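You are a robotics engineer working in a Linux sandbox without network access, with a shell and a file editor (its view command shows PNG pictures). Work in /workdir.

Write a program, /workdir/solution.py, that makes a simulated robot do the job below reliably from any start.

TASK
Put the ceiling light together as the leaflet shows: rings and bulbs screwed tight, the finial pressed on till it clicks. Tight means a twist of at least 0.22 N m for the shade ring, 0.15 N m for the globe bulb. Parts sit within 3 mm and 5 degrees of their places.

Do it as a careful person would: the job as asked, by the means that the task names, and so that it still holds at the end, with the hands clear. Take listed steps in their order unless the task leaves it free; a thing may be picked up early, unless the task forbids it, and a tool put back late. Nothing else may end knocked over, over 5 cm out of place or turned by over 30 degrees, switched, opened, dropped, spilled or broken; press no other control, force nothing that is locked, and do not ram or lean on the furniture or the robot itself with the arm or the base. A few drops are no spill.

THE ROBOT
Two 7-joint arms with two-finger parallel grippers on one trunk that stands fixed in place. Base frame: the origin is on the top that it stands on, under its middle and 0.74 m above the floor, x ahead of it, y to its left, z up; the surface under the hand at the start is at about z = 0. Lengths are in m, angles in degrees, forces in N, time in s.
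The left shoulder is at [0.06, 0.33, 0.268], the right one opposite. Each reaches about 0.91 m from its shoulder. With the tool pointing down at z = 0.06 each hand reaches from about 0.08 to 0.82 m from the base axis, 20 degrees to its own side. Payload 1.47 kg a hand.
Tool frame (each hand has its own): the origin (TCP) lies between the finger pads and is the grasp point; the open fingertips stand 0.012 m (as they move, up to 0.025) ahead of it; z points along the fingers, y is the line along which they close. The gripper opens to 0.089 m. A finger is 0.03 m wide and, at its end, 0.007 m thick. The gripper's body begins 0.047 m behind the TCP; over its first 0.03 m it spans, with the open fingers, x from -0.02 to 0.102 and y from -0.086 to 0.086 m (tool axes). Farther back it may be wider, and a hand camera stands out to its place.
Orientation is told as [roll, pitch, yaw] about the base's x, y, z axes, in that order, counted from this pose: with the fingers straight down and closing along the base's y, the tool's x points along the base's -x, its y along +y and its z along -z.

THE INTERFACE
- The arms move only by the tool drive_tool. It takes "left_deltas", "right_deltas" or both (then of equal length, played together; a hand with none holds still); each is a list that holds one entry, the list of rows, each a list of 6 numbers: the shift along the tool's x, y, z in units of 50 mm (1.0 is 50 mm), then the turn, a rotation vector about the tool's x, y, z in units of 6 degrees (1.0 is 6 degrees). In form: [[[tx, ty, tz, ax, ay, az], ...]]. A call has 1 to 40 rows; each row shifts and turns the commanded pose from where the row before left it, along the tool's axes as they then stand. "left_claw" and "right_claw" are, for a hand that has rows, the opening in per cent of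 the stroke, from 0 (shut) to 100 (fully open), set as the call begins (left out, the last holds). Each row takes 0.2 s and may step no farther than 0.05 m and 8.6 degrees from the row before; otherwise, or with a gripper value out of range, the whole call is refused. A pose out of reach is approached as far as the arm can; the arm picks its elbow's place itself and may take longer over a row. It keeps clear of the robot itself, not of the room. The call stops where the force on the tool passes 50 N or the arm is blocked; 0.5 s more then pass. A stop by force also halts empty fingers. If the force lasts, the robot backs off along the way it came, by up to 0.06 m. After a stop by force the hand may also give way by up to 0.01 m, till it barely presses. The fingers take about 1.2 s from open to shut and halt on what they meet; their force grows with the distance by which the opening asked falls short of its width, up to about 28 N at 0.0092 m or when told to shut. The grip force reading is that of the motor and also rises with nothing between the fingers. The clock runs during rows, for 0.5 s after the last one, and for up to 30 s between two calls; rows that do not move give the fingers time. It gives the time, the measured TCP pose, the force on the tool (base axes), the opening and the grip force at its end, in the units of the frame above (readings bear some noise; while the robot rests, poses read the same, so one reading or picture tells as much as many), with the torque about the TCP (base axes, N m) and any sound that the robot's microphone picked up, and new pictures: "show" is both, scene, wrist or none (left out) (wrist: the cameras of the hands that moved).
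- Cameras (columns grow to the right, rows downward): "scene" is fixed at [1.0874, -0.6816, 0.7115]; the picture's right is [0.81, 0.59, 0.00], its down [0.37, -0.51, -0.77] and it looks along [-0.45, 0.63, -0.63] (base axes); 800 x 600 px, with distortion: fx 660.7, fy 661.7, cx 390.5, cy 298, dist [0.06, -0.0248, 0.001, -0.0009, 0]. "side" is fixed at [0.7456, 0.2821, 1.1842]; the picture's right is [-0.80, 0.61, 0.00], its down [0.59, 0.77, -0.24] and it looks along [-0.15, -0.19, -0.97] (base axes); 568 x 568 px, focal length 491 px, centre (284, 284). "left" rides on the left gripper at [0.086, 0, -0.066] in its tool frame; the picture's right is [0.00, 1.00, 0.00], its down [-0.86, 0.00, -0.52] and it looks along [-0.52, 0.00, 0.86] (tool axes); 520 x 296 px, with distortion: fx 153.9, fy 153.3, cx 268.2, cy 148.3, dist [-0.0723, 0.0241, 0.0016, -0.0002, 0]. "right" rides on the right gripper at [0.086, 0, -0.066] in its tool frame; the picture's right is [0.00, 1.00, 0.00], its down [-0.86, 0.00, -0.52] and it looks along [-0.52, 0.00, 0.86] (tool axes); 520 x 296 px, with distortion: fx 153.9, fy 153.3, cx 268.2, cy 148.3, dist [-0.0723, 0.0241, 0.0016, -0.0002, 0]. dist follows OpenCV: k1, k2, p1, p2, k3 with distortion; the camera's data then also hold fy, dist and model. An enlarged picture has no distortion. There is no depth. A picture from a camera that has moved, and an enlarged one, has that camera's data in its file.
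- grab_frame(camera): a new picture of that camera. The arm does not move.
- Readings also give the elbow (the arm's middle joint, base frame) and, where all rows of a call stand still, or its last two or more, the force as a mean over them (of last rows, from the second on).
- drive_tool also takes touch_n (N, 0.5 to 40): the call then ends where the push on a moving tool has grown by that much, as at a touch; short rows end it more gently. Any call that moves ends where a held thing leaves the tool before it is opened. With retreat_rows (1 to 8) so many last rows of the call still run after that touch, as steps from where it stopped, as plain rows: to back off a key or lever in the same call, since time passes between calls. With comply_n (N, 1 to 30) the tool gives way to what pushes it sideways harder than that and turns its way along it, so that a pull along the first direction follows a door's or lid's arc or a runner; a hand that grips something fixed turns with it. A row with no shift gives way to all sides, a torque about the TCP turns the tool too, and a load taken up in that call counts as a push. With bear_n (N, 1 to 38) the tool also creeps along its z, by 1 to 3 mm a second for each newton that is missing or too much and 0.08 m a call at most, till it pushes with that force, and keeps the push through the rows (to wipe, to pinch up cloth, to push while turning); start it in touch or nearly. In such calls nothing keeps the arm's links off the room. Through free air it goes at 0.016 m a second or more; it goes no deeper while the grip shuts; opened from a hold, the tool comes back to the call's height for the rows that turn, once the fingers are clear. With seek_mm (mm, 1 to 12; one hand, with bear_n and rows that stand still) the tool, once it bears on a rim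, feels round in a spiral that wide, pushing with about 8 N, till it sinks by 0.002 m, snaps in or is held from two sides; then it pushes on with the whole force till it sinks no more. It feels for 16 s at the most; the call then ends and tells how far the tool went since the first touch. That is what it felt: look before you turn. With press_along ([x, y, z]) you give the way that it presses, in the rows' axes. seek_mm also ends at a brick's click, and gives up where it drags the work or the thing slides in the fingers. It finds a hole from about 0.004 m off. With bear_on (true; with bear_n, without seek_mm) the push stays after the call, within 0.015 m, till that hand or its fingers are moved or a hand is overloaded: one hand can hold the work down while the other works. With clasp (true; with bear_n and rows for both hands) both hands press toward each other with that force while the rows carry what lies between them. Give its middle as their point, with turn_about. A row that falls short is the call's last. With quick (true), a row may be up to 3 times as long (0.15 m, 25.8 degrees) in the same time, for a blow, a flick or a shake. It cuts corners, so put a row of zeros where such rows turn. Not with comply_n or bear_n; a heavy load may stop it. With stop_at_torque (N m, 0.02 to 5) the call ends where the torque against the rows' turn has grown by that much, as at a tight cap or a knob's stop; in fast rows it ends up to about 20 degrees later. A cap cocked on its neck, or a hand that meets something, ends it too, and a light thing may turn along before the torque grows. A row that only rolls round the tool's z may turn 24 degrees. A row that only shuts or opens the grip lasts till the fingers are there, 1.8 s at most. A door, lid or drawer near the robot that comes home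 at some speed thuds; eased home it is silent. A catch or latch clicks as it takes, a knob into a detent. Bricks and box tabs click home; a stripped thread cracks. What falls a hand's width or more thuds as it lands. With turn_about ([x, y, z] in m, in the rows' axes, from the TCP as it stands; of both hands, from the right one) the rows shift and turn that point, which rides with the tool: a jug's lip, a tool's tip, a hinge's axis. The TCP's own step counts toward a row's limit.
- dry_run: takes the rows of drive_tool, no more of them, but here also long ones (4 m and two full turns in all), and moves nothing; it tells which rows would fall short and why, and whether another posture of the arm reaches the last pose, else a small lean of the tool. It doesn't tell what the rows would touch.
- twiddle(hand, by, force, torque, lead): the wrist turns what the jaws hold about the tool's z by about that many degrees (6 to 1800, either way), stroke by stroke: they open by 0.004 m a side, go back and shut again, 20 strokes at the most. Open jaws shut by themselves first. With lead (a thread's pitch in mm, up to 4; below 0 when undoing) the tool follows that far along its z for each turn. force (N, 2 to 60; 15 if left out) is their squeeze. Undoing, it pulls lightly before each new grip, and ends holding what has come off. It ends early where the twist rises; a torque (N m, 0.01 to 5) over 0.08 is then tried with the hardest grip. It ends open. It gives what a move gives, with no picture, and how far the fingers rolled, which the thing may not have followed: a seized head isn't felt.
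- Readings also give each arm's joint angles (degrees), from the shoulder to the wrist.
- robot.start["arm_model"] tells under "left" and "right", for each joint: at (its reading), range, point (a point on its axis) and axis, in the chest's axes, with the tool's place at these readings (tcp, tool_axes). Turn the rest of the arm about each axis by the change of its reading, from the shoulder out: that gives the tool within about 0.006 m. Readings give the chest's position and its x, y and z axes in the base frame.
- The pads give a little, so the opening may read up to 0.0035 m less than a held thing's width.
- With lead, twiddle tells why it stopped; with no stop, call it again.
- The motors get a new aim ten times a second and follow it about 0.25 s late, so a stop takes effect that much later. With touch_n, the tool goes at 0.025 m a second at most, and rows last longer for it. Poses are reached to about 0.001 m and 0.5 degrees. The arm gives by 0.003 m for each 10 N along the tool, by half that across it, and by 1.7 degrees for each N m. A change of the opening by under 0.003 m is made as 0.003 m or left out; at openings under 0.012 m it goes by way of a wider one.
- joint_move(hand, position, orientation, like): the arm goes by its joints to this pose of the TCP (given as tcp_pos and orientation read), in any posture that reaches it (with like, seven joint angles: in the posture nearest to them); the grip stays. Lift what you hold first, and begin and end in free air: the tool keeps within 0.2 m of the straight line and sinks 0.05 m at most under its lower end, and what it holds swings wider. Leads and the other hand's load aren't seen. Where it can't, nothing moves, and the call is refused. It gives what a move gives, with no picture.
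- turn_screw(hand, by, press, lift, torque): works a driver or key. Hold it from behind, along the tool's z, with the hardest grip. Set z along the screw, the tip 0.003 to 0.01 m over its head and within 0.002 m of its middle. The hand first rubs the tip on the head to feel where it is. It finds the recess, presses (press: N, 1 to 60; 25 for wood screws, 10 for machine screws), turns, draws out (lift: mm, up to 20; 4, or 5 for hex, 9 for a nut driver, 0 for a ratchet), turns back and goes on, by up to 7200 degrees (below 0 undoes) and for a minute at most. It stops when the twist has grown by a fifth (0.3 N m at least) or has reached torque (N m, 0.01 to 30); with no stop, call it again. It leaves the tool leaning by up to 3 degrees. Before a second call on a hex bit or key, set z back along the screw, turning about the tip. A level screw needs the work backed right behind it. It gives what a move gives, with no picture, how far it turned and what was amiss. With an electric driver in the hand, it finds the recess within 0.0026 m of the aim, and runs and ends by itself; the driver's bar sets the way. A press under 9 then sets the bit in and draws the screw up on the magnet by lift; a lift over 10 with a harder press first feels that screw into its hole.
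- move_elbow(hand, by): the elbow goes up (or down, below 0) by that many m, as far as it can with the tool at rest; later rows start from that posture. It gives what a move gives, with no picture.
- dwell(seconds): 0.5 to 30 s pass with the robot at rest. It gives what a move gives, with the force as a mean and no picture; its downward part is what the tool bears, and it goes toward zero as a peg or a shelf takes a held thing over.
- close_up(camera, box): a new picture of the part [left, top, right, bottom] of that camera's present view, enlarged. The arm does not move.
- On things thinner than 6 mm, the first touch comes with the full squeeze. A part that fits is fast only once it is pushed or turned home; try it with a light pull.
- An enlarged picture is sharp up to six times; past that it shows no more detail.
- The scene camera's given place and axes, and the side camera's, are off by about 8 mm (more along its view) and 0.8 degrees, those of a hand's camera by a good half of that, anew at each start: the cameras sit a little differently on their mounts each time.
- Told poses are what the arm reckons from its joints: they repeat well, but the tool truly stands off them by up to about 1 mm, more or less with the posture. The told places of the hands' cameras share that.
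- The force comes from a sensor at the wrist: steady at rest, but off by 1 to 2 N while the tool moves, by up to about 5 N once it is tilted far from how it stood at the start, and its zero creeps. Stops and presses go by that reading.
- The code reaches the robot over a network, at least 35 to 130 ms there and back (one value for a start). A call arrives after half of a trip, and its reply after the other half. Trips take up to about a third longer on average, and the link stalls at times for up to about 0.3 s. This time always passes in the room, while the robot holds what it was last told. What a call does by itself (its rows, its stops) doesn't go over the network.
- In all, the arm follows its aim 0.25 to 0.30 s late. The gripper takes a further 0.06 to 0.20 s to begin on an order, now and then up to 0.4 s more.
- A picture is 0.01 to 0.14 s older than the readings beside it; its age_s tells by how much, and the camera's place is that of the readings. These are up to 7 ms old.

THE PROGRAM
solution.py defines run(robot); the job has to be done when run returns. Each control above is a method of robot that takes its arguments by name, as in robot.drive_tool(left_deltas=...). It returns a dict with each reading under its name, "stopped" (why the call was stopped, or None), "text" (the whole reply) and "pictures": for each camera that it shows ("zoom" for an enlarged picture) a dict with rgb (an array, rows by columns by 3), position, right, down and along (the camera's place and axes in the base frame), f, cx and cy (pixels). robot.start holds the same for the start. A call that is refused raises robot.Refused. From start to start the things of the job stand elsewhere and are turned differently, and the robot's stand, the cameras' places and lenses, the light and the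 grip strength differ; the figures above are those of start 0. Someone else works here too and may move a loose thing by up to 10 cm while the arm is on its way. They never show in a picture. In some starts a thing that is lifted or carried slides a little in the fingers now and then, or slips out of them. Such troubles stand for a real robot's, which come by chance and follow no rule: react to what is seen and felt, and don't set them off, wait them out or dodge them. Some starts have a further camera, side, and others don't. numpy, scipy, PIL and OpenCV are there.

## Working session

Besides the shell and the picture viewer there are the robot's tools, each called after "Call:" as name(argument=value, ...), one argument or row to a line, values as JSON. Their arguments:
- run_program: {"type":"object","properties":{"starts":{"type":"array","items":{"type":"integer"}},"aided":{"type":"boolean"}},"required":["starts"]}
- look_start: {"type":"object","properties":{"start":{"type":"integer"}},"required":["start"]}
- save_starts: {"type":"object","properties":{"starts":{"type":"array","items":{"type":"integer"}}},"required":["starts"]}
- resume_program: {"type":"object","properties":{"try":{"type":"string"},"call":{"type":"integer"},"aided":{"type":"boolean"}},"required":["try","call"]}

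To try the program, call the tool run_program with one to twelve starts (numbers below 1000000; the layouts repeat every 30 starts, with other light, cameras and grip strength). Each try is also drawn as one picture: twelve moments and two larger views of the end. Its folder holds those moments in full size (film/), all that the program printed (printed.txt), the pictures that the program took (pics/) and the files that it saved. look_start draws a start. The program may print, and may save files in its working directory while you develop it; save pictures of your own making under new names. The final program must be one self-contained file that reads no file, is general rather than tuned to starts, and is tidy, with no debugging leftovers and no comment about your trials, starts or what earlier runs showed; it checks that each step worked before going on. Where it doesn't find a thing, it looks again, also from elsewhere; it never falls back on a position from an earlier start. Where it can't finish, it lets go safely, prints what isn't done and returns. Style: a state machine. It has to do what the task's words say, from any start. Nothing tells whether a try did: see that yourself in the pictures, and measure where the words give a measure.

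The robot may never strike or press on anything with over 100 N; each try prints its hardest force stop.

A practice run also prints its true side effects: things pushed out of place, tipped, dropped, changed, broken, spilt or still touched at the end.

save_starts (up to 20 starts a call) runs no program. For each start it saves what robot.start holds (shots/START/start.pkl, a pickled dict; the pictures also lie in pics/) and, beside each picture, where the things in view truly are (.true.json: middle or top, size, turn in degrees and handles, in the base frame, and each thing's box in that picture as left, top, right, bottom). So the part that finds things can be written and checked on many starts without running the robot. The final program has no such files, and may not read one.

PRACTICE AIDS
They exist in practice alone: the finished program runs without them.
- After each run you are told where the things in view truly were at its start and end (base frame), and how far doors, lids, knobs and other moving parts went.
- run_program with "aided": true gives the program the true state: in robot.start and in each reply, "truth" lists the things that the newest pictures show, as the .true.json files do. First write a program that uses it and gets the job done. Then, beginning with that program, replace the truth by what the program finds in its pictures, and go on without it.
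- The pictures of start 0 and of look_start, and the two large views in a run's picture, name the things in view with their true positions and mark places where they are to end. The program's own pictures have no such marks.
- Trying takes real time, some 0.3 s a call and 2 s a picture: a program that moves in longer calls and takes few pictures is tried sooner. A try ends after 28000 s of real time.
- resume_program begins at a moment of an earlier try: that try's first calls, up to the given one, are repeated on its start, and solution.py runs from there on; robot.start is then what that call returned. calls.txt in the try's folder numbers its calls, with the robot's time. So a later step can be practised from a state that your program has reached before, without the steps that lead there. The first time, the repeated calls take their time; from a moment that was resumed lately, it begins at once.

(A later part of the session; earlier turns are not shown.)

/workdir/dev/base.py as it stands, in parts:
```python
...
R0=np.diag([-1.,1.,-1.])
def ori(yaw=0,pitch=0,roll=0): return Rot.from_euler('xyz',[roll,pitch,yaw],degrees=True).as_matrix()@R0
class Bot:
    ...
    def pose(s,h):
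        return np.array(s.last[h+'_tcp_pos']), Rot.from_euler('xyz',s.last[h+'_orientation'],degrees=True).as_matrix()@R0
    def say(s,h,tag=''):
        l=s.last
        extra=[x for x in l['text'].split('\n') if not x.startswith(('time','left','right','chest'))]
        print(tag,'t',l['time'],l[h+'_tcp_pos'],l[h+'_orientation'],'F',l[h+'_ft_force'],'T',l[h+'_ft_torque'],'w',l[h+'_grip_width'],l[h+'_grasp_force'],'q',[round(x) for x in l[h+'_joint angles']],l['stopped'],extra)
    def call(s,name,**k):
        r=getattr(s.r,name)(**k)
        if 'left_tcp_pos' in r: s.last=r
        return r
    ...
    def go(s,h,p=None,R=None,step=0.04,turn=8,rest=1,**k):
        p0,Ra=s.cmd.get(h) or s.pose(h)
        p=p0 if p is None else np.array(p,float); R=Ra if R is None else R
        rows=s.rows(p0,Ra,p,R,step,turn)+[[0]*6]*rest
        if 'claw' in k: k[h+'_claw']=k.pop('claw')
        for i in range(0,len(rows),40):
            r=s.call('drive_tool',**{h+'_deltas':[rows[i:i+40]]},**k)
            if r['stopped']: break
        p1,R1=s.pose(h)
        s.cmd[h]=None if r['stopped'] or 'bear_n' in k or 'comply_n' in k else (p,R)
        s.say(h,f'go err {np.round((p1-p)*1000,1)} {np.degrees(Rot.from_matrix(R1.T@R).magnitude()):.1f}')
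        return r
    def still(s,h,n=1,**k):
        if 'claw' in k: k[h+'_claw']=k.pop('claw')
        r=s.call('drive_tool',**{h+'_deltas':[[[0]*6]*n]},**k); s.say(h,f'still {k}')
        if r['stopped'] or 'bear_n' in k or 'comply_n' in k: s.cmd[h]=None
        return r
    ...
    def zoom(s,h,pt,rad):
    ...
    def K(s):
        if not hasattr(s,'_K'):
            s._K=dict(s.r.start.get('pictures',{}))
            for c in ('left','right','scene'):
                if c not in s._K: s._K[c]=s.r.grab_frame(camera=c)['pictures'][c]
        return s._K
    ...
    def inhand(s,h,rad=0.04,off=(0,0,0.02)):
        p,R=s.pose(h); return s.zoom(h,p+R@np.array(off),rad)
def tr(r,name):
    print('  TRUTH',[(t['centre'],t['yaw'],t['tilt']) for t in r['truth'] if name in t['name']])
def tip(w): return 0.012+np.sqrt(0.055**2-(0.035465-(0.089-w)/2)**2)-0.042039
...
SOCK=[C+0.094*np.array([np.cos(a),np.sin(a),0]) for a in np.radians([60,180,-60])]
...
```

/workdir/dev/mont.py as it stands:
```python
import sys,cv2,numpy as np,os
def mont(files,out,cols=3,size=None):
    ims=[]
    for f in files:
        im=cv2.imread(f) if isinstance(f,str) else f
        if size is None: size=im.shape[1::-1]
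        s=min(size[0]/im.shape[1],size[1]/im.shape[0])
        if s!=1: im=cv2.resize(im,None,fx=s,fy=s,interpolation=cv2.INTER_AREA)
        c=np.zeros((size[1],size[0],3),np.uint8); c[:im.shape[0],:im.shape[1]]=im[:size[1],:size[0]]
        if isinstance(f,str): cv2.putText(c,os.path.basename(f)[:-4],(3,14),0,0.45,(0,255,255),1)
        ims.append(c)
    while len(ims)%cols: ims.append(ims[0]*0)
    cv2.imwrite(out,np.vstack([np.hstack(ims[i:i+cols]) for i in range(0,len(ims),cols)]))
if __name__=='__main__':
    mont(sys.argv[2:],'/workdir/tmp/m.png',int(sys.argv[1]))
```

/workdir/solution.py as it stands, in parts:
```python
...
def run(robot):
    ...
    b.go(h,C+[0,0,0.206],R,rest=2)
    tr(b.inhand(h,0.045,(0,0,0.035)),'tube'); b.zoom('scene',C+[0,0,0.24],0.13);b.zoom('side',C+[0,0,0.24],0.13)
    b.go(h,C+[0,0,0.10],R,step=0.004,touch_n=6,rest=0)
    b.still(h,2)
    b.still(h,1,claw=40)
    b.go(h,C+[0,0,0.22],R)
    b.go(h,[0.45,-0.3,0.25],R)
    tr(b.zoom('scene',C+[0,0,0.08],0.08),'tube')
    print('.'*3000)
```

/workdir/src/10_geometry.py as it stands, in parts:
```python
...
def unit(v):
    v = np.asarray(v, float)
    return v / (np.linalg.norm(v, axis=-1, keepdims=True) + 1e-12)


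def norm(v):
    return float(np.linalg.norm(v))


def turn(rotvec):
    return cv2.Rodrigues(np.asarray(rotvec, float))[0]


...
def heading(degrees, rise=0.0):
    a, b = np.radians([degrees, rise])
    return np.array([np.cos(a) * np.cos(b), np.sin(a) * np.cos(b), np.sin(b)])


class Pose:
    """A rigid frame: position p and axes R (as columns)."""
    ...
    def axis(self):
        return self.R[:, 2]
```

```bash
cd /workdir; d=$(ls -d runs/* | tail -1); cut -c1-420 $d/printed.txt | grep -v '^\.\.\.' | grep -vE '^go.*None \[\]$'; python3 dev/mont.py 3 $(ls $d/pics/*.png | grep -v 000_)
```

```text
still {'right_claw': 0} t 8.7 [0.6765, -0.2238, 0.0466] [0.0, 0.0, -60.0] F [-0.1, 0.2, -0.1] T [-0.03, -0.01, 0.0] w 0.0 22.6 q [46, 56, -51, 84, 46, 62, -135] None []
  TRUTH [([0.684, -0.166, 0.029], -97.0, 0), ([0.579, -0.155, 0.029], 167.0, 0), ([0.498, -0.208, 0.029], 48.0, 0)]
go err [ 0.5 -0.2 56.9] 0.1 t 17.0 [0.5975, 0.1112, 0.1169] [-0.1, -0.1, -60.0] F [-0.4, -0.4, 0.9] T [-0.03, 0.03, 0.01] w 0.0 22.1 q [60, 64, -49, 51, 43, 80, -96] stopped in row 7 (right hand): the force on the tool changed by as much as was asked; the commanded pose now lies on the row's line, as far along as the tool got ["stopped in row 7 (right hand): the force on the tool changed by as much as was asked; the 
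still {'bear_n': 10, 'seek_mm': 5} t 34.2 [0.5974, 0.1111, 0.1168] [0.5, -0.2, -59.9] F [0.4, 0.6, 8.3] T [-0.13, -0.04, 0.0] w 0.0 22.2 q [61, 63, -48, 52, 42, 79, -96] None ['the right tool went since the first touch: [-0.0002, -0.0001, 0.0]']
still {} t 35.2 [0.5974, 0.1111, 0.1168] [0.5, -0.2, -59.9] F [0.3, 0.6, 8.3] T [-0.13, -0.05, 0.01] w 0.0 22.5 q [61, 63, -48, 52, 42, 79, -96] None []
still {'right_claw': 72} t 37.2 [0.5974, 0.1112, 0.1169] [0.6, -0.3, -60.0] F [-0.2, 0.1, 0.0] T [-0.02, -0.04, -0.01] w 0.064 0.0 q [61, 62, -48, 52, 42, 78, -96] None []
still {'right_claw': 0} t 44.5 [0.575, -0.1563, 0.0403] [-0.5, 0.4, -60.0] F [0.1, 0.0, 0.0] T [-0.02, 0.01, 0.01] w 0.0485 27.0 q [64, 43, -52, 108, 44, 52, -130] None []
go err [-2.3 -1.3  0.3] 0.6 t 54.5 [0.4552, 0.0287, 0.0603] [-0.5, 0.4, -60.0] F [0.2, 0.3, 0.5] T [-0.05, -0.04, 0.01] w 0.0485 27.2 q [90, 40, -54, 110, 42, 52, -105] stopped in row 19 (right hand): the force on the tool changed by as much as was asked; the commanded pose now lies on the row's line, as far along as the tool got ["stopped in row 19 (right hand): the force on the tool changed by as much as was asked;
still {} t 55.5 [0.4551, 0.0287, 0.0603] [-0.5, 0.4, -60.0] F [-0.2, 0.1, 0.2] T [-0.03, -0.03, 0.01] w 0.0485 27.7 q [90, 40, -54, 110, 42, 52, -105] None []
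still {'right_claw': 72} t 56.7 [0.4551, 0.0287, 0.0602] [-0.5, 0.4, -60.0] F [-0.3, 0.2, -0.1] T [-0.04, -0.04, 0.0] w 0.0636 0.0 q [90, 40, -54, 110, 42, 52, -105] None []
still {'right_claw': 0} t 64.4 [0.4972, -0.2077, 0.0461] [-0.1, 0.0, -60.1] F [-0.3, 0.1, 0.1] T [-0.03, -0.05, -0.01] w 0.0488 27.0 q [72, 28, -57, 130, 37, 40, -130] None []
go err [-0.6  0.4 65.2] 0.2 t 71.2 [0.5994, -0.051, 0.1252] [-0.2, 0.0, -60.1] F [-1.3, -0.1, 0.4] T [-0.06, 0.01, 0.0] w 0.0488 26.6 q [65, 44, -52, 88, 37, 66, -114] stopped in row 5 (right hand): the force on the tool changed by as much as was asked; the commanded pose now lies on the row's line, as far along as the tool got ["stopped in row 5 (right hand): the force on the tool changed by as much as was asked; th
still {'bear_n': 10, 'seek_mm': 5} t 76.6 [0.5973, -0.0513, 0.0662] [0.2, -0.4, -60.1] F [-0.4, 0.1, 0.3] T [-0.05, -0.04, 0.0] w 0.0488 26.8 q [64, 48, -47, 92, 39, 58, -115] stopped in row 2 (right hand): it sank and bears again, or is held from two sides; the commanded pose is now the measured one ['the right tool went since the first touch: [-0.002, -0.0006, -0.0589]', 'stopped in row 2 (right hand): it sank and 
still {} t 77.6 [0.5975, -0.0511, 0.0662] [0.2, -0.4, -60.1] F [-0.2, -0.1, 0.0] T [-0.05, 0.0, 0.01] w 0.0488 26.8 q [64, 48, -47, 91, 39, 58, -115] None []
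still {'right_claw': 72} t 78.8 [0.5975, -0.0511, 0.0661] [0.2, -0.4, -60.1] F [-0.2, 0.2, -0.2] T [-0.04, -0.04, 0.01] w 0.064 0.1 q [64, 48, -47, 91, 39, 58, -115] None []
  TRUTH [([0.684, -0.166, 0.029], -97.0, 0), ([0.67, -0.354, 0.028], -174.0, 0), ([0.455, 0.028, 0.049], 166.0, 0), ([0.412, -0.362, 0.028], 81.0, 0), ([0.598, -0.052, 0.049], 47.0, 0), ([0.436, 0.458, 0.028], -39.0, 0), ([0.425, -0.185, 0.053], 90.0, 0), ([0.574, 0.323, 0.02], 4.0, 0), ([0.569, 0.421, 0.02], 92.0, 0), ([0.68, 0.325, 0.02], 90.0, 0), ([0.431, 0.211, 0.031], -75.0, 78), ([0.565, 0.235, 0.05], 90.0, 0)
still {'right_claw': 0} t 85.7 [0.4255, -0.1851, 0.0876] [0.0, 0.1, -30.1] F [-0.4, 0.3, -0.1] T [-0.03, -0.06, 0.0] w 0.017 27.9 q [104, -4, -82, 144, -7, 37, -123] None []
  TRUTH [([0.55, 0.029, 0.171], 84.0, 2)]
go err [-0.5 -0.7  8. ] 0.1 t 96.9 [0.5495, 0.0293, 0.108] [-0.1, 0.1, -30.0] F [-0.4, 0.0, 0.8] T [-0.02, 0.02, 0.0] w 0.0166 27.7 q [73, 44, -49, 89, 36, 64, -135] stopped in row 27 (right hand): the force on the tool changed by as much as was asked; the commanded pose now lies on the row's line, as far along as the tool got ["stopped in row 27 (right hand): the force on the tool changed by as much as was asked; th
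still {} t 97.8 [0.5497, 0.0294, 0.108] [0.0, 0.1, -30.0] F [-0.3, 0.1, 0.2] T [-0.02, 0.0, 0.0] w 0.0166 27.2 q [73, 45, -49, 89, 36, 63, -135] None []
still {'right_claw': 40} t 99.0 [0.5497, 0.0294, 0.108] [0.0, 0.1, -30.0] F [-0.2, 0.2, -0.1] T [-0.03, -0.03, 0.0] w 0.0359 0.1 q [73, 45, -49, 89, 36, 63, -135] None []
  TRUTH [([0.55, 0.029, 0.073], 84.0, 0)]
```

View /workdir/tmp/m.png

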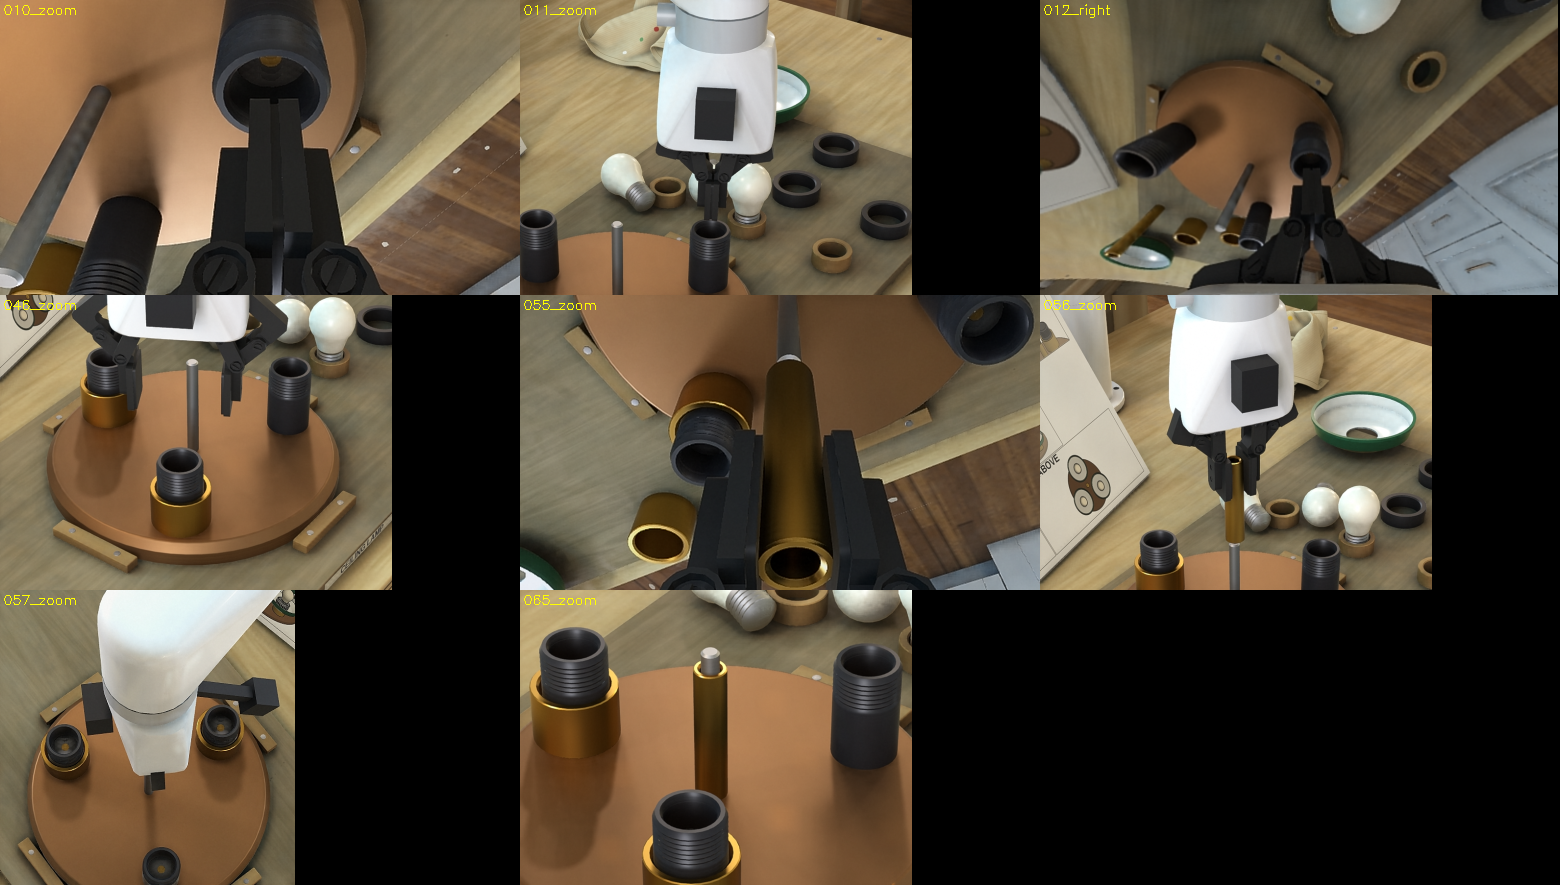

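```bash
cd /workdir
python3 - <<'E'
s=open('/workdir/dev/base.py').read()
s=s.replace("l['stopped'],extra)","extra)")
s=s.replace("else (p,R)\n","else (p,R)\n        if np.linalg.norm(p1-p)>0.0015: s.cmd[h]=None\n")
open('/workdir/dev/base.py','w').write(s)
E
cat > dev/e3.py <<'E'
def hd(a): return np.array([np.cos(np.radians(a)),np.sin(np.radians(a)),0])
def run(robot):
    b=Bot(robot);h='right'
    p=(0.684,-0.166);s=SOCK[0]+[0,-0.0005,0]
    R=ori(-60)
    b.go(h,[*p,0.16],R,claw=80)
    b.go(h,[*p,0.046],R,step=0.02)
    b.still(h,1,claw=0)
    b.go(h,[*p,0.17],R)
    b.go(h,s+[0,0,0.17],R)
    b.go(h,s+[0,0,0.133],R,rest=2)
    tr(b.inhand(h),'sleeve')
    b.still(h,2,bear_n=6,seek_mm=4)
    b.still(h,1,claw=72)
    b.go(h,s+[0,0,0.2],R)
    b.go(h,[0.45,-0.35,0.25],R)
    h='left'
    # finial: tip heading -102; camera toward the foot => yaw=-102 (=258)
    ax=hd(-102); c=np.array([0.670,0.461,0.023])+0.0035*ax
    b.go(h,[0.6,0.4,0.25],ori(160))
    R=ori(258,40)
    print('z',R[:,2],'x',R[:,0])
    g=c-R[:,2]*(tip(0.022)-0.008)+R[:,0]*0.010
    b.go(h,g+[0,0,0.12],R,claw=50)
    b.go(h,g,R,step=0.02)
    b.still(h,1,claw=0)
    b.zoom('scene',c,0.07)
    b.go(h,g+[0,0,0.2],R)
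    tr(b.inhand(h,0.025,(0,0,0.02)),'finial')
    loc=R.T@(c-g)
    R2=ori(270,-50)
    top=np.array([0.55,0.0292,0.124])
    g2=top+[0,0,0.02+0.008]-R2@loc
    b.go(h,g2+[0,0,0.08],R2)
    b.go(h,g2,R2,step=0.02,rest=2)
    tr(b.inhand(h,0.03,(0.005,0,0.025)),'finial');b.zoom('scene',top,0.07)
    print('.'*3000)
E
cat dev/base.py dev/e3.py > solution.py; cat > dev/last.sh <<'E'
cd /workdir; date; d=$(ls -d runs/* | tail -1); echo $d $(tail -1 $d/calls.txt); cut -c1-${1:-400} $d/printed.txt | grep -v '^\.\.\.' | grep -vE '^go err \[ *-?0\.[0-9]? +-?0\.[0-9]? +-?0\.[0-9]? *\].*\[\]$'; python3 dev/mont.py 3 $(ls $d/pics/*.png | grep -v 000_)
E
sed -i "s/print('.'\*3000)/print(' '*3000)/" solution.py
```

```text
(no output)
```

Call:
resume_program(
  try="005_start0",
  call=52,
  aided=true,
)

```text
start 0: the program ran to its end; ended at 149 s after 25 calls; force stops 0; side effects: cl finial is still touched; picture: runs/006_start0/film.png
truly, at the start (base frame, m): socket sleeve middle [0.677, -0.224, 0.029], turned -97.0 degrees; enamel shade middle [0.67, -0.354, 0.028], turned -174.0 degrees; socket sleeve middle [0.579, -0.155, 0.029], turned 167.0 degrees; enamel shade middle [0.412, -0.362, 0.028], turned 81.0 degrees; socket sleeve middle [0.498, -0.208, 0.029], turned 48.0 degrees; enamel shade middle [0.436, 0.458, 0.028], turned -39.0 degrees; stem tube middle [0.425, -0.185, 0.053], turned 90.0 degrees; shade ring middle [0.574, 0.323, 0.02], turned 4.0 degrees; shade ring middle [0.569, 0.421, 0.02], turned 92.0 degrees; shade ring middle [0.68, 0.325, 0.02], turned 90.0 degrees; globe bulb middle [0.431, 0.211, 0.031], turned -75.0 degrees; globe bulb middle [0.565, 0.235, 0.05], turned 90.0 degrees; globe bulb middle [0.498,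 0.268, 0.031], turned 66.0 degrees; finial middle [0.67, 0.461, 0.023], turned -35.0 degrees; light leaflet middle [0.213, 0.012, 0.133], turned 101.0 degrees; lamp canopy middle [0.55, 0.03, 0.068], turned 90.0 degrees
truly, at the end (base frame, m): socket sleeve middle [0.627, 0.01, 0.049], turned -100.0 degrees; enamel shade middle [0.67, -0.354, 0.028], turned -174.0 degrees; socket sleeve middle [0.455, 0.028, 0.049], turned 166.0 degrees; enamel shade middle [0.412, -0.362, 0.028], turned 81.0 degrees; socket sleeve middle [0.598, -0.052, 0.049], turned 47.0 degrees; enamel shade middle [0.436, 0.458, 0.028], turned -39.0 degrees; stem tube middle [0.55, 0.029, 0.073], turned 84.0 degrees; shade ring middle [0.574, 0.323, 0.02], turned 4.0 degrees; shade ring middle [0.569, 0.421, 0.02], turned 92.0 degrees; shade ring middle [0.68, 0.325, 0.02], turned 90.0 degrees; globe bulb middle [0.431, 0.211, 0.031], turned -75.0 degrees; globe bulb middle [0.565, 0.235, 0.05], turned 90.0 degrees; globe bulb middle [0.498, 0.268, 0.031], turned 66.0 degrees; finial middle [0.551, 0.029, 0.148], turned 81.0 degrees; lamp canopy middle [0.55, 0.029, 0.068], turned 90.0 degrees; lamp work board middle [0.555, 0.03, 0.015], turned 90.0 degrees
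```

```bash
bash /workdir/dev/last.sh
```

```text
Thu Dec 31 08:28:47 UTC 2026
runs/006_start0 77 148.7 s close_up
still {'right_claw': 0} t 109.4 [0.6845, -0.1659, 0.0453] [-0.1, -0.4, -59.8] F [-0.1, 0.2, -0.1] T [-0.02, -0.02, 0.0] w 0.0496 27.3 q [164, -57, -134, 78, -43, 63, -83] []
go err [  32.9 -103.5   -1.1] 0.4 t 112.9 [0.6299, 0.0074, 0.1689] [0.2, -0.3, -60.0] F [-0.2, 0.0, -0.7] T [-0.01, -0.05, 0.0] w 0.0496 27.1 q [175, -72, -93, 62, -73, 96, -63] []
go err [  31.9 -102.    35.4] 0.3 t 113.7 [0.6289, 0.0089, 0.1684] [0.1, -0.3, -59.9] F [-0.1, -0.1, -0.7] T [0.01, -0.02, 0.0] w 0.0496 27.0 q [176, -72, -93, 62, -73, 96, -63] []
  TRUTH [([0.629, 0.009, 0.152], -98.0, 0), ([0.455, 0.028, 0.049], 166.0, 0), ([0.598, -0.052, 0.049], 47.0, 0)]
still {'bear_n': 6, 'seek_mm': 4} t 126.5 [0.6287, 0.0092, 0.0883] [0.1, -0.3, -59.9] F [0.0, 0.1, -0.6] T [-0.02, -0.01, -0.01] w 0.0496 26.4 q [173, -78, -97, 68, -76, 89, -60] []
still {'right_claw': 72} t 127.7 [0.6288, 0.0091, 0.0883] [0.1, 0.2, -59.9] F [-0.1, 0.1, -0.3] T [-0.03, -0.02, 0.0] w 0.0644 0.0 q [173, -78, -97, 68, -76, 88, -61] []
go err [ 27.1 -85.9 -93.1] 0.5 t 128.5 [0.6241, 0.025, 0.1069] [0.4, 0.3, -60.2] F [-0.1, 0.0, 0.2] T [0.0, -0.01, -0.01] w 0.0644 0.1 q [175, -81, -90, 65, -82, 94, -59] []
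go err [-0.5  1.5  2. ] 0.3 t 131.5 [0.4495, -0.3485, 0.252] [-0.1, -0.3, -60.0] F [0.0, 0.1, -0.5] T [-0.02, -0.01, 0.0] w 0.0644 0.0 q [101, -82, -57, 123, -64, 113, -68] []
z [ 0.13364306  0.62874116 -0.76604444] x [0.1592696  0.74930453 0.64278761]
still {'left_claw': 0} t 141.7 [0.6688, 0.4542, 0.0426] [0.2, 40.1, -101.9] F [0.8, 0.4, -1.1] T [0.05, 0.07, 0.11] w 0.0215 27.9 q [45, 60, -56, 102, 11, 32, 79] ['the left upper arm leant on something, up to 8 N']
  TRUTH [([0.67, 0.462, 0.223], -34.0, 93)]
  TRUTH [([0.551, 0.029, 0.148], 81.0, 4)]
                                                                                                                                                                                                                                                                                                                                                                                                                
```

View /workdir/tmp/m.png

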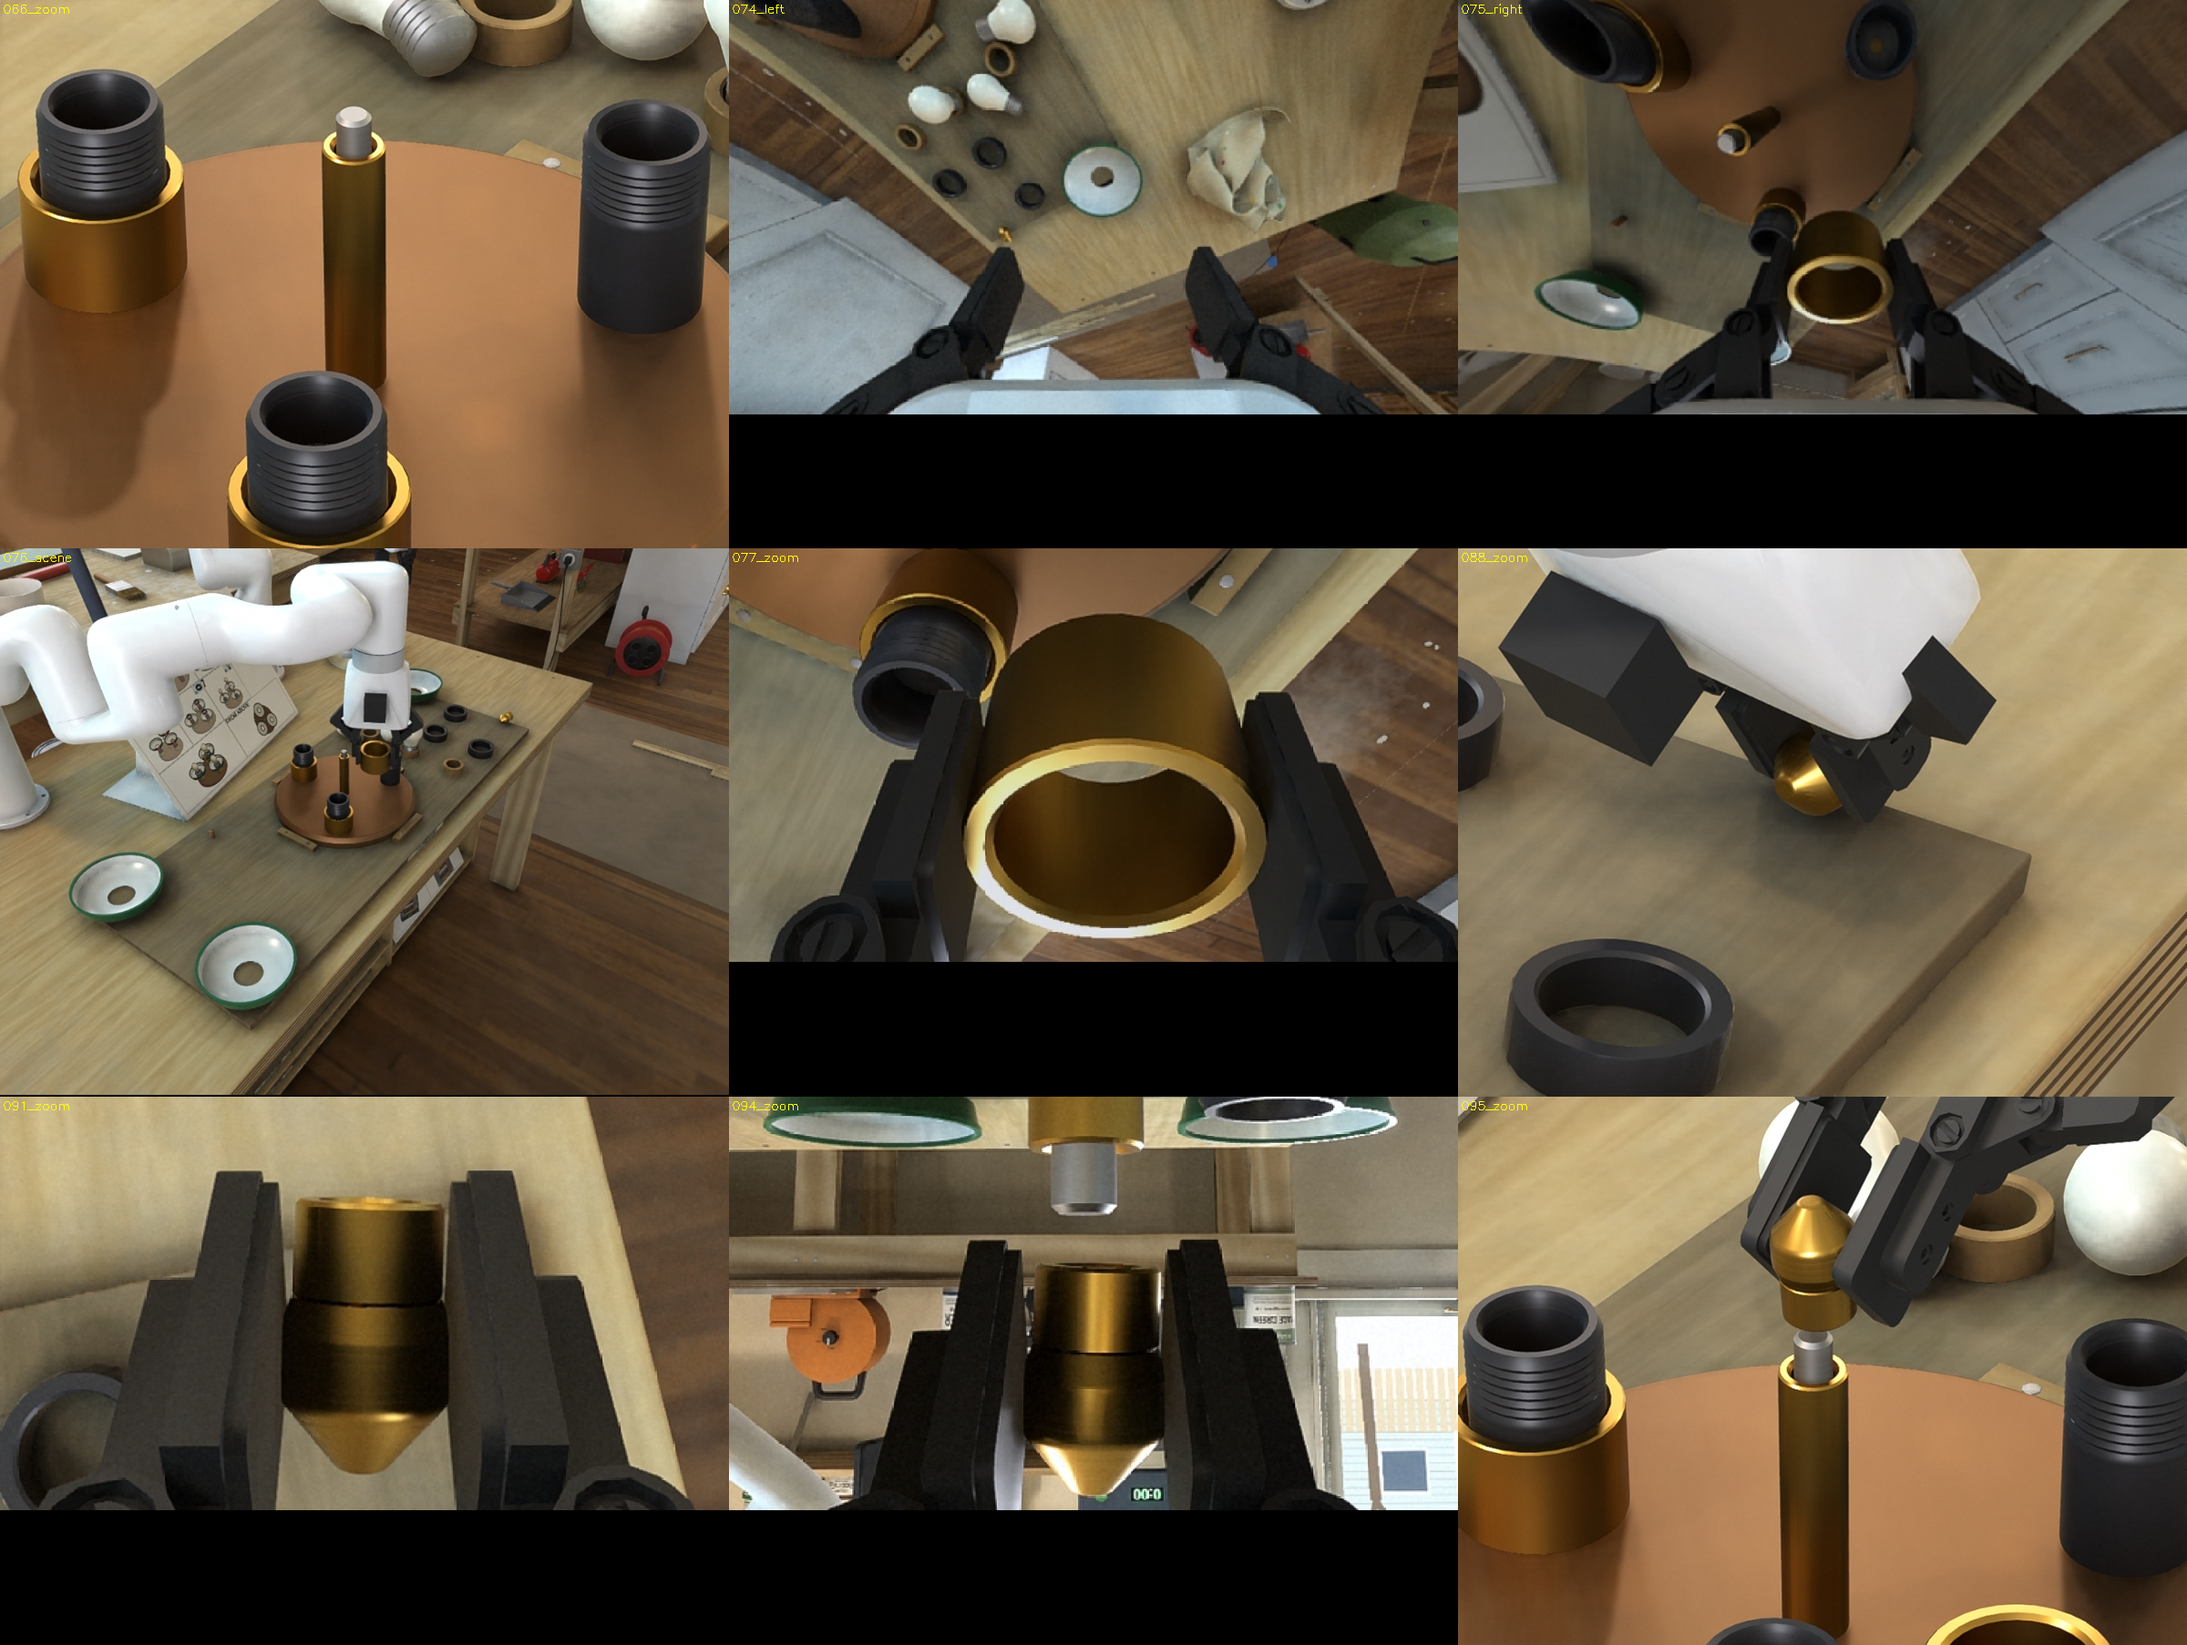

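```bash
cd /workdir; sed -i "s/mont(sys.argv\[2:\],'\/workdir\/tmp\/m.png',int(sys.argv\[1\]))/mont(sys.argv[2:],'\/workdir\/tmp\/m.png',int(sys.argv[1]),eval(os.environ.get('SZ','(520,296)')))/" dev/mont.py; sed -i "s/grep -v '^\\\\.\\\\.\\\\.'/grep -v '^    '/" dev/last.sh; ls runs/006_start0/film; grep -n leant runs/006_start0/printed.txt | cut -c1-300; sed -n 14,24p runs/006_start0/printed.txt | cut -c1-220; SZ="(700,525)" python3 dev/mont.py 2 runs/006_start0/film/09* runs/006_start0/film/10*
```

```text
00_0s.png
01_14s.png
02_34s.png
03_47s.png
04_60s.png
05_77s.png
06_82s.png
07_97s.png
08_109s.png
09_127s.png
10_135s.png
11_149s.png
16:still {'left_claw': 0} t 141.7 [0.6688, 0.4542, 0.0426] [0.2, 40.1, -101.9] F [0.8, 0.4, -1.1] T [0.05, 0.07, 0.11] w 0.0215 27.9 q [45, 60, -56, 102, 11, 32, 79] ['the left upper arm leant on something, up to 8 N']
go err [-0.1  0.2  0.1] 0.3 t 138.3 [0.6685, 0.4546, 0.1625] [0.3, 40.2, -101.7] F [0.3, 0.3, -1.4] T [0.09, 0.02, 0.06] w 0.0444 0.0 q [50, 50, -65, 101, 6, 43, 74] []
go err [ 0.1 -0.3 -0.6] 0.3 t 140.3 [0.6687, 0.4541, 0.0418] [0.2, 40.2, -101.8] F [0.4, -0.3, -1.3] T [0.14, 0.04, 0.09] w 0.0444 0.1 q [45, 60, -56, 102, 11, 32, 79] []
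still {'left_claw': 0} t 141.7 [0.6688, 0.4542, 0.0426] [0.2, 40.1, -101.9] F [0.8, 0.4, -1.1] T [0.05, 0.07, 0.11] w 0.0215 27.9 q [45, 60, -56, 102, 11, 32, 79] ['the left upper arm leant on something, up to 8 N']
go err [-0.5  0.4  0.4] 0.3 t 143.5 [0.6681, 0.4548, 0.2428] [0.2, 40.2, -101.9] F [0.6, -0.2, -2.0] T [0.17, 0.04, 0.1] w 0.0215 27.7 q [52, 43, -70, 96, 2, 52, 72] []
  TRUTH [([0.67, 0.462, 0.223], -34.0, 93)]
go err [ 0.3  0.1 -0. ] 0.1 t 146.8 [0.5503, 0.0487, 0.2352] [0.1, -50.0, -90.0] F [-0.8, 1.3, -0.4] T [-0.07, -0.07, 0.07] w 0.0215 28.2 q [54, 15, -44, 113, 69, 66, 66] []
go err [ 0.7 -0.2 -0. ] 0.1 t 148.6 [0.5507, 0.0484, 0.1552] [0.2, -50.0, -90.1] F [-0.9, 0.9, 0.2] T [0.02, -0.08, 0.09] w 0.0215 27.8 q [52, 24, -42, 115, 78, 66, 55] []
  TRUTH [([0.551, 0.029, 0.148], 81.0, 4)]
                                                                                                                                                                                                                            
```

View /workdir/tmp/m.png

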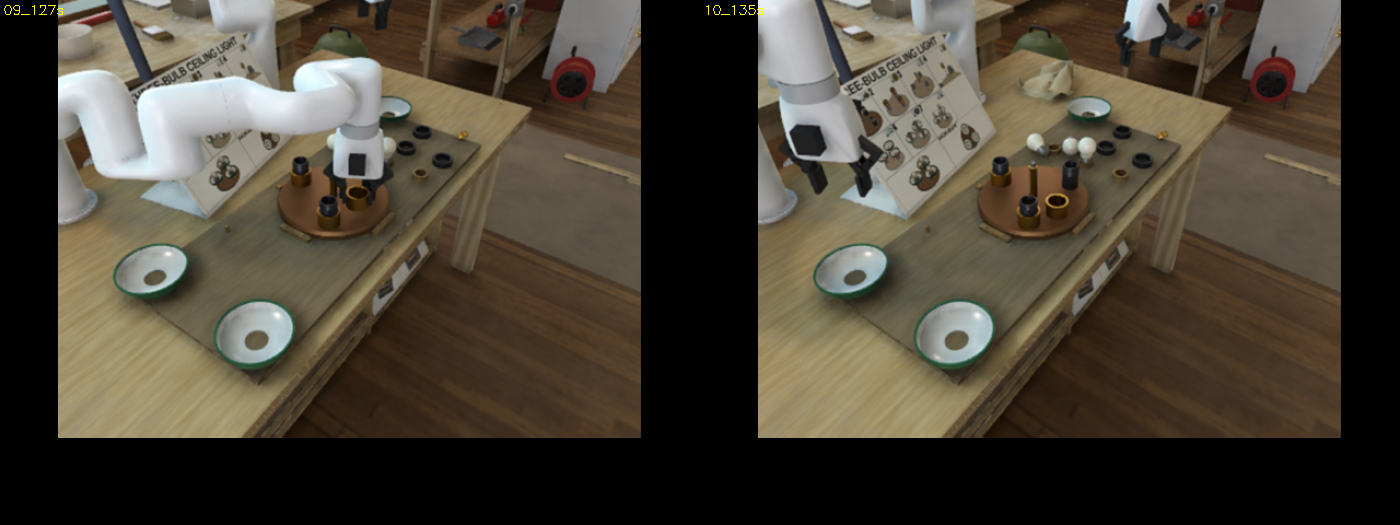

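```bash
cd /workdir; grep -n "141.7" runs/006_start0/calls.txt; cat > src/40_kinematics.py <<'E'
# ---------------------------------------------------------------- the arms

TOOL_DOWN = np.diag([-1.0, 1.0, -1.0])


def tool_axes(yaw, pitch=0.0, roll=0.0):
    return Rotation.from_euler("xyz", [roll, pitch, yaw], degrees=True).as_matrix() @ TOOL_DOWN


class Kinematics:
    """Joint angles to poses and back, for one arm."""

    def __init__(self, model, chest):
        self.rest = np.array(model["at"], float)
        self.low, self.high = np.array(model["range"], float).T
        self.points, self.axes = np.array(model["point"]) + chest, unit(model["axis"])
        self.tool = Pose(np.array(model["tcp"]) + chest,
                         Rotation.from_matrix(np.array(model["tool_axes"]).T).as_matrix())

    def forward(self, joints):
        """The tool's pose, and each joint's point and axis."""
        p, R = np.zeros(3), np.eye(3)
        points, axes = np.empty((7, 3)), np.empty((7, 3))
        for k, angle in enumerate(np.radians(joints - self.rest)):
            points[k], axes[k] = p + R @ self.points[k], R @ self.axes[k]
            R = R @ turn(self.axes[k] * angle)
            p = points[k] - R @ self.points[k]
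        return Pose(p, R) * self.tool, points, axes

    def solve(self, goal, seed, twist=0.0, margin=6.0):
        """Joint angles near seed that reach goal with the upper arm twisted so far, or None."""
        joints, free = np.array(seed, float), [0, 1, 3, 4, 5, 6]
        joints[2] = twist
        for _ in range(30):
            tool, points, axes = self.forward(joints)
            error = np.concatenate([goal.p - tool.p, 0.3 * cv2.Rodrigues(goal.R @ tool.R.T)[0][:, 0]])
            if norm(error) < 2e-4:
                joints[6] = (joints[6] + 180) % 360 - 180
                inside = (joints > self.low + margin).all() and (joints < self.high - margin).all()
                return joints if inside else None
            jacobian = np.concatenate([np.cross(axes, tool.p - points), 0.3 * axes], 1)[free].T
            step = np.degrees(np.linalg.solve(jacobian.T @ jacobian + 1e-4 * np.eye(6), jacobian.T @ error))
            joints[free] += step * min(1.0, 35 / abs(step).max())
        return None


E
python3 - <<'E'
import pickle
m=pickle.load(open('/workdir/shots/0/start.pkl','rb'))['arm_model']
open('/workdir/dev/kin.py','w').write('AM='+repr(m)+'''
KIN={h:Kinematics(AM[h],np.array([0,0,0.268])) for h in AM}
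def jm(b,h,p,R,twist=0):
    q=KIN[h].solve(Pose(p,R),[20,10,0,110,0,60,0],twist)
    o=Rot.from_matrix(R@R0).as_euler('xyz',degrees=True)
    b.call('joint_move',hand=h,position=[float(x) for x in p],orientation=[float(x) for x in o],like=[float(x) for x in q])
    b.cmd[h]=(np.array(p,float),R)
    b.say(h,f'jm {np.round(q)} err {np.round((b.pose(h)[0]-p)*1000,1)}')
def hd(a): return heading(a)
''')
E
cat > dev/e4.py <<'E'
def run(robot):
    b=Bot(robot);h='left'
    b.K['side']=robot.grab_frame(camera='side')['pictures']['side']
    b.zoom('side',[0.15,0.22,0.3],0.22);b.zoom('scene',[0.15,0.22,0.25],0.2)
    b.still(h,2)
    b.go(h,b.pose(h)[0]+[0,0,0.2])
    jm(b,h,[0.5,0.4,0.3],ori(130))
    b.go(h,[0.5,0.4,0.15]); b.still(h,5)
    b.zoom('side',[0.25,0.22,0.3],0.3)
    h='right'
    jm(b,h,[0.5,-0.3,0.3],ori(-100))
    b.go(h,[0.5,-0.3,0.15]); b.still(h,5)
    jm(b,h,[0.627,0.01,0.22],ori(-10))
    robot.grab_frame(camera='side');robot.grab_frame(camera='scene')
    b.go(h,[0.627,0.01,0.2],ori(-100))
    b.go(h,[0.627,0.01,0.2],ori(-190))
    b.go(h,[0.627,0.01,0.2],ori(-100))
    b.go(h,[0.4,-0.3,0.2],ori(-100))
    b.go(h,[0.627,0.01,0.2],ori(-100))
    b.call('move_elbow',hand=h,by=0.2);b.say(h,'elbow')
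    print(' '*3000)
E
cat > dev/mk.sh <<'E'
cd /workdir; cat src/10_geometry.py src/40_kinematics.py dev/base.py dev/kin.py dev/$1.py > solution.py
E
bash dev/mk.sh e4
```

```text
70:70 141.7 s drive_tool
71:71 141.7 s close_up
```

Call:
resume_program(
  try="006_start0",
  call=70,
  aided=true,
)

```text
start 0: the program crashed; ended at 145 s after 9 calls; force stops 0; side effects: cl finial is still touched; picture: runs/007_start0/film.png
truly, at the start (base frame, m): socket sleeve middle [0.677, -0.224, 0.029], turned -97.0 degrees; enamel shade middle [0.67, -0.354, 0.028], turned -174.0 degrees; socket sleeve middle [0.579, -0.155, 0.029], turned 167.0 degrees; enamel shade middle [0.412, -0.362, 0.028], turned 81.0 degrees; socket sleeve middle [0.498, -0.208, 0.029], turned 48.0 degrees; enamel shade middle [0.436, 0.458, 0.028], turned -39.0 degrees; stem tube middle [0.425, -0.185, 0.053], turned 90.0 degrees; shade ring middle [0.574, 0.323, 0.02], turned 4.0 degrees; shade ring middle [0.569, 0.421, 0.02], turned 92.0 degrees; shade ring middle [0.68, 0.325, 0.02], turned 90.0 degrees; globe bulb middle [0.431, 0.211, 0.031], turned -75.0 degrees; globe bulb middle [0.565, 0.235, 0.05], turned 90.0 degrees; globe bulb middle [0.498, 0.268, 0.031], turned 66.0 degrees; finial middle [0.67, 0.461, 0.023], turned -35.0 degrees; light leaflet middle [0.213, 0.012, 0.133], turned 101.0 degrees; lamp canopy middle [0.55, 0.03, 0.068], turned 90.0 degrees
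truly, at the end (base frame, m): socket sleeve middle [0.627, 0.01, 0.049], turned -100.0 degrees; enamel shade middle [0.67, -0.354, 0.028], turned -174.0 degrees; socket sleeve middle [0.455, 0.028, 0.049], turned 166.0 degrees; enamel shade middle [0.412, -0.362, 0.028], turned 81.0 degrees; socket sleeve middle [0.598, -0.052, 0.049], turned 47.0 degrees; enamel shade middle [0.436, 0.458, 0.028], turned -39.0 degrees; stem tube middle [0.55, 0.029, 0.073], turned 84.0 degrees; shade ring middle [0.574, 0.323, 0.02], turned 4.0 degrees; shade ring middle [0.569, 0.421, 0.02], turned 92.0 degrees; shade ring middle [0.68, 0.325, 0.02], turned 90.0 degrees; globe bulb middle [0.431, 0.211, 0.031], turned -75.0 degrees; globe bulb middle [0.565, 0.235, 0.05], turned 90.0 degrees; globe bulb middle [0.498, 0.268, 0.031], turned 66.0 degrees; finial middle [0.671, 0.461, 0.223], turned -34.0 degrees
still {} t 143.1 [0.6688, 0.4541, 0.0425] [0.2, 40.2, -101.9] F [0.6, 0.4, -1.0] T [0.04, 0.05, 0.09] w 0.0215 28.3 q [45, 60, -56, 102, 11, 32, 79] []
go err [0.1 0.3 0.5] 0.0 t 144.9 [0.6689, 0.4544, 0.243] [0.2, 40.2, -101.9] F [0.4, 0.1, -2.4] T [0.18, 0.01, 0.07] w 0.0215 28.1 q [52, 43, -69, 96, 3, 52, 72] []
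Traceback (most recent call last):
  File "solution.py", line 231, in run
    jm(b,h,[0.5,0.4,0.3],ori(130))
    ~~^^^^^^^^^^^^^^^^^^^^^^^^^^^^
  File "solution.py", line 221, in jm
    b.call('joint_move',hand=h,position=[float(x) for x in p],orientation=[float(x) for x in o],like=[float(x) for x in q])
    ~~~~~~^^^^^^^^^^^^^^^^^^^^^^^^^^^^^^^^^^^^^^^^^^^^^^^^^^^^^^^^^^^^^^^^^^^^^^^^^^^^^^^^^^^^^^^^^^^^^^^^^^^^^^^^^^^^^^^^^
  File "solution.py", line 151, in call
    r=getattr(s.r,name)(**k)
Refused: it found no way there; nothing moved
```

```bash
SZ="(520,480)" bash /workdir/dev/last.sh; cd /workdir; d=$(ls -d runs/* | tail -1); grep ^go $d/printed.txt | sed 's/F .* q/q/'
```

```text
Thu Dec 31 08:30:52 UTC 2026
runs/007_start0 78 144.9 s drive_tool
still {} t 143.1 [0.6688, 0.4541, 0.0425] [0.2, 40.2, -101.9] F [0.6, 0.4, -1.0] T [0.04, 0.05, 0.09] w 0.0215 28.3 q [45, 60, -56, 102, 11, 32, 79] []
Traceback (most recent call last):
  File "solution.py", line 231, in run
  File "solution.py", line 221, in jm
  File "solution.py", line 151, in call
Refused: it found no way there; nothing moved
go err [0.1 0.3 0.5] 0.0 t 144.9 [0.6689, 0.4544, 0.243] [0.2, 40.2, -101.9] q [52, 43, -69, 96, 3, 52, 72] []
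```

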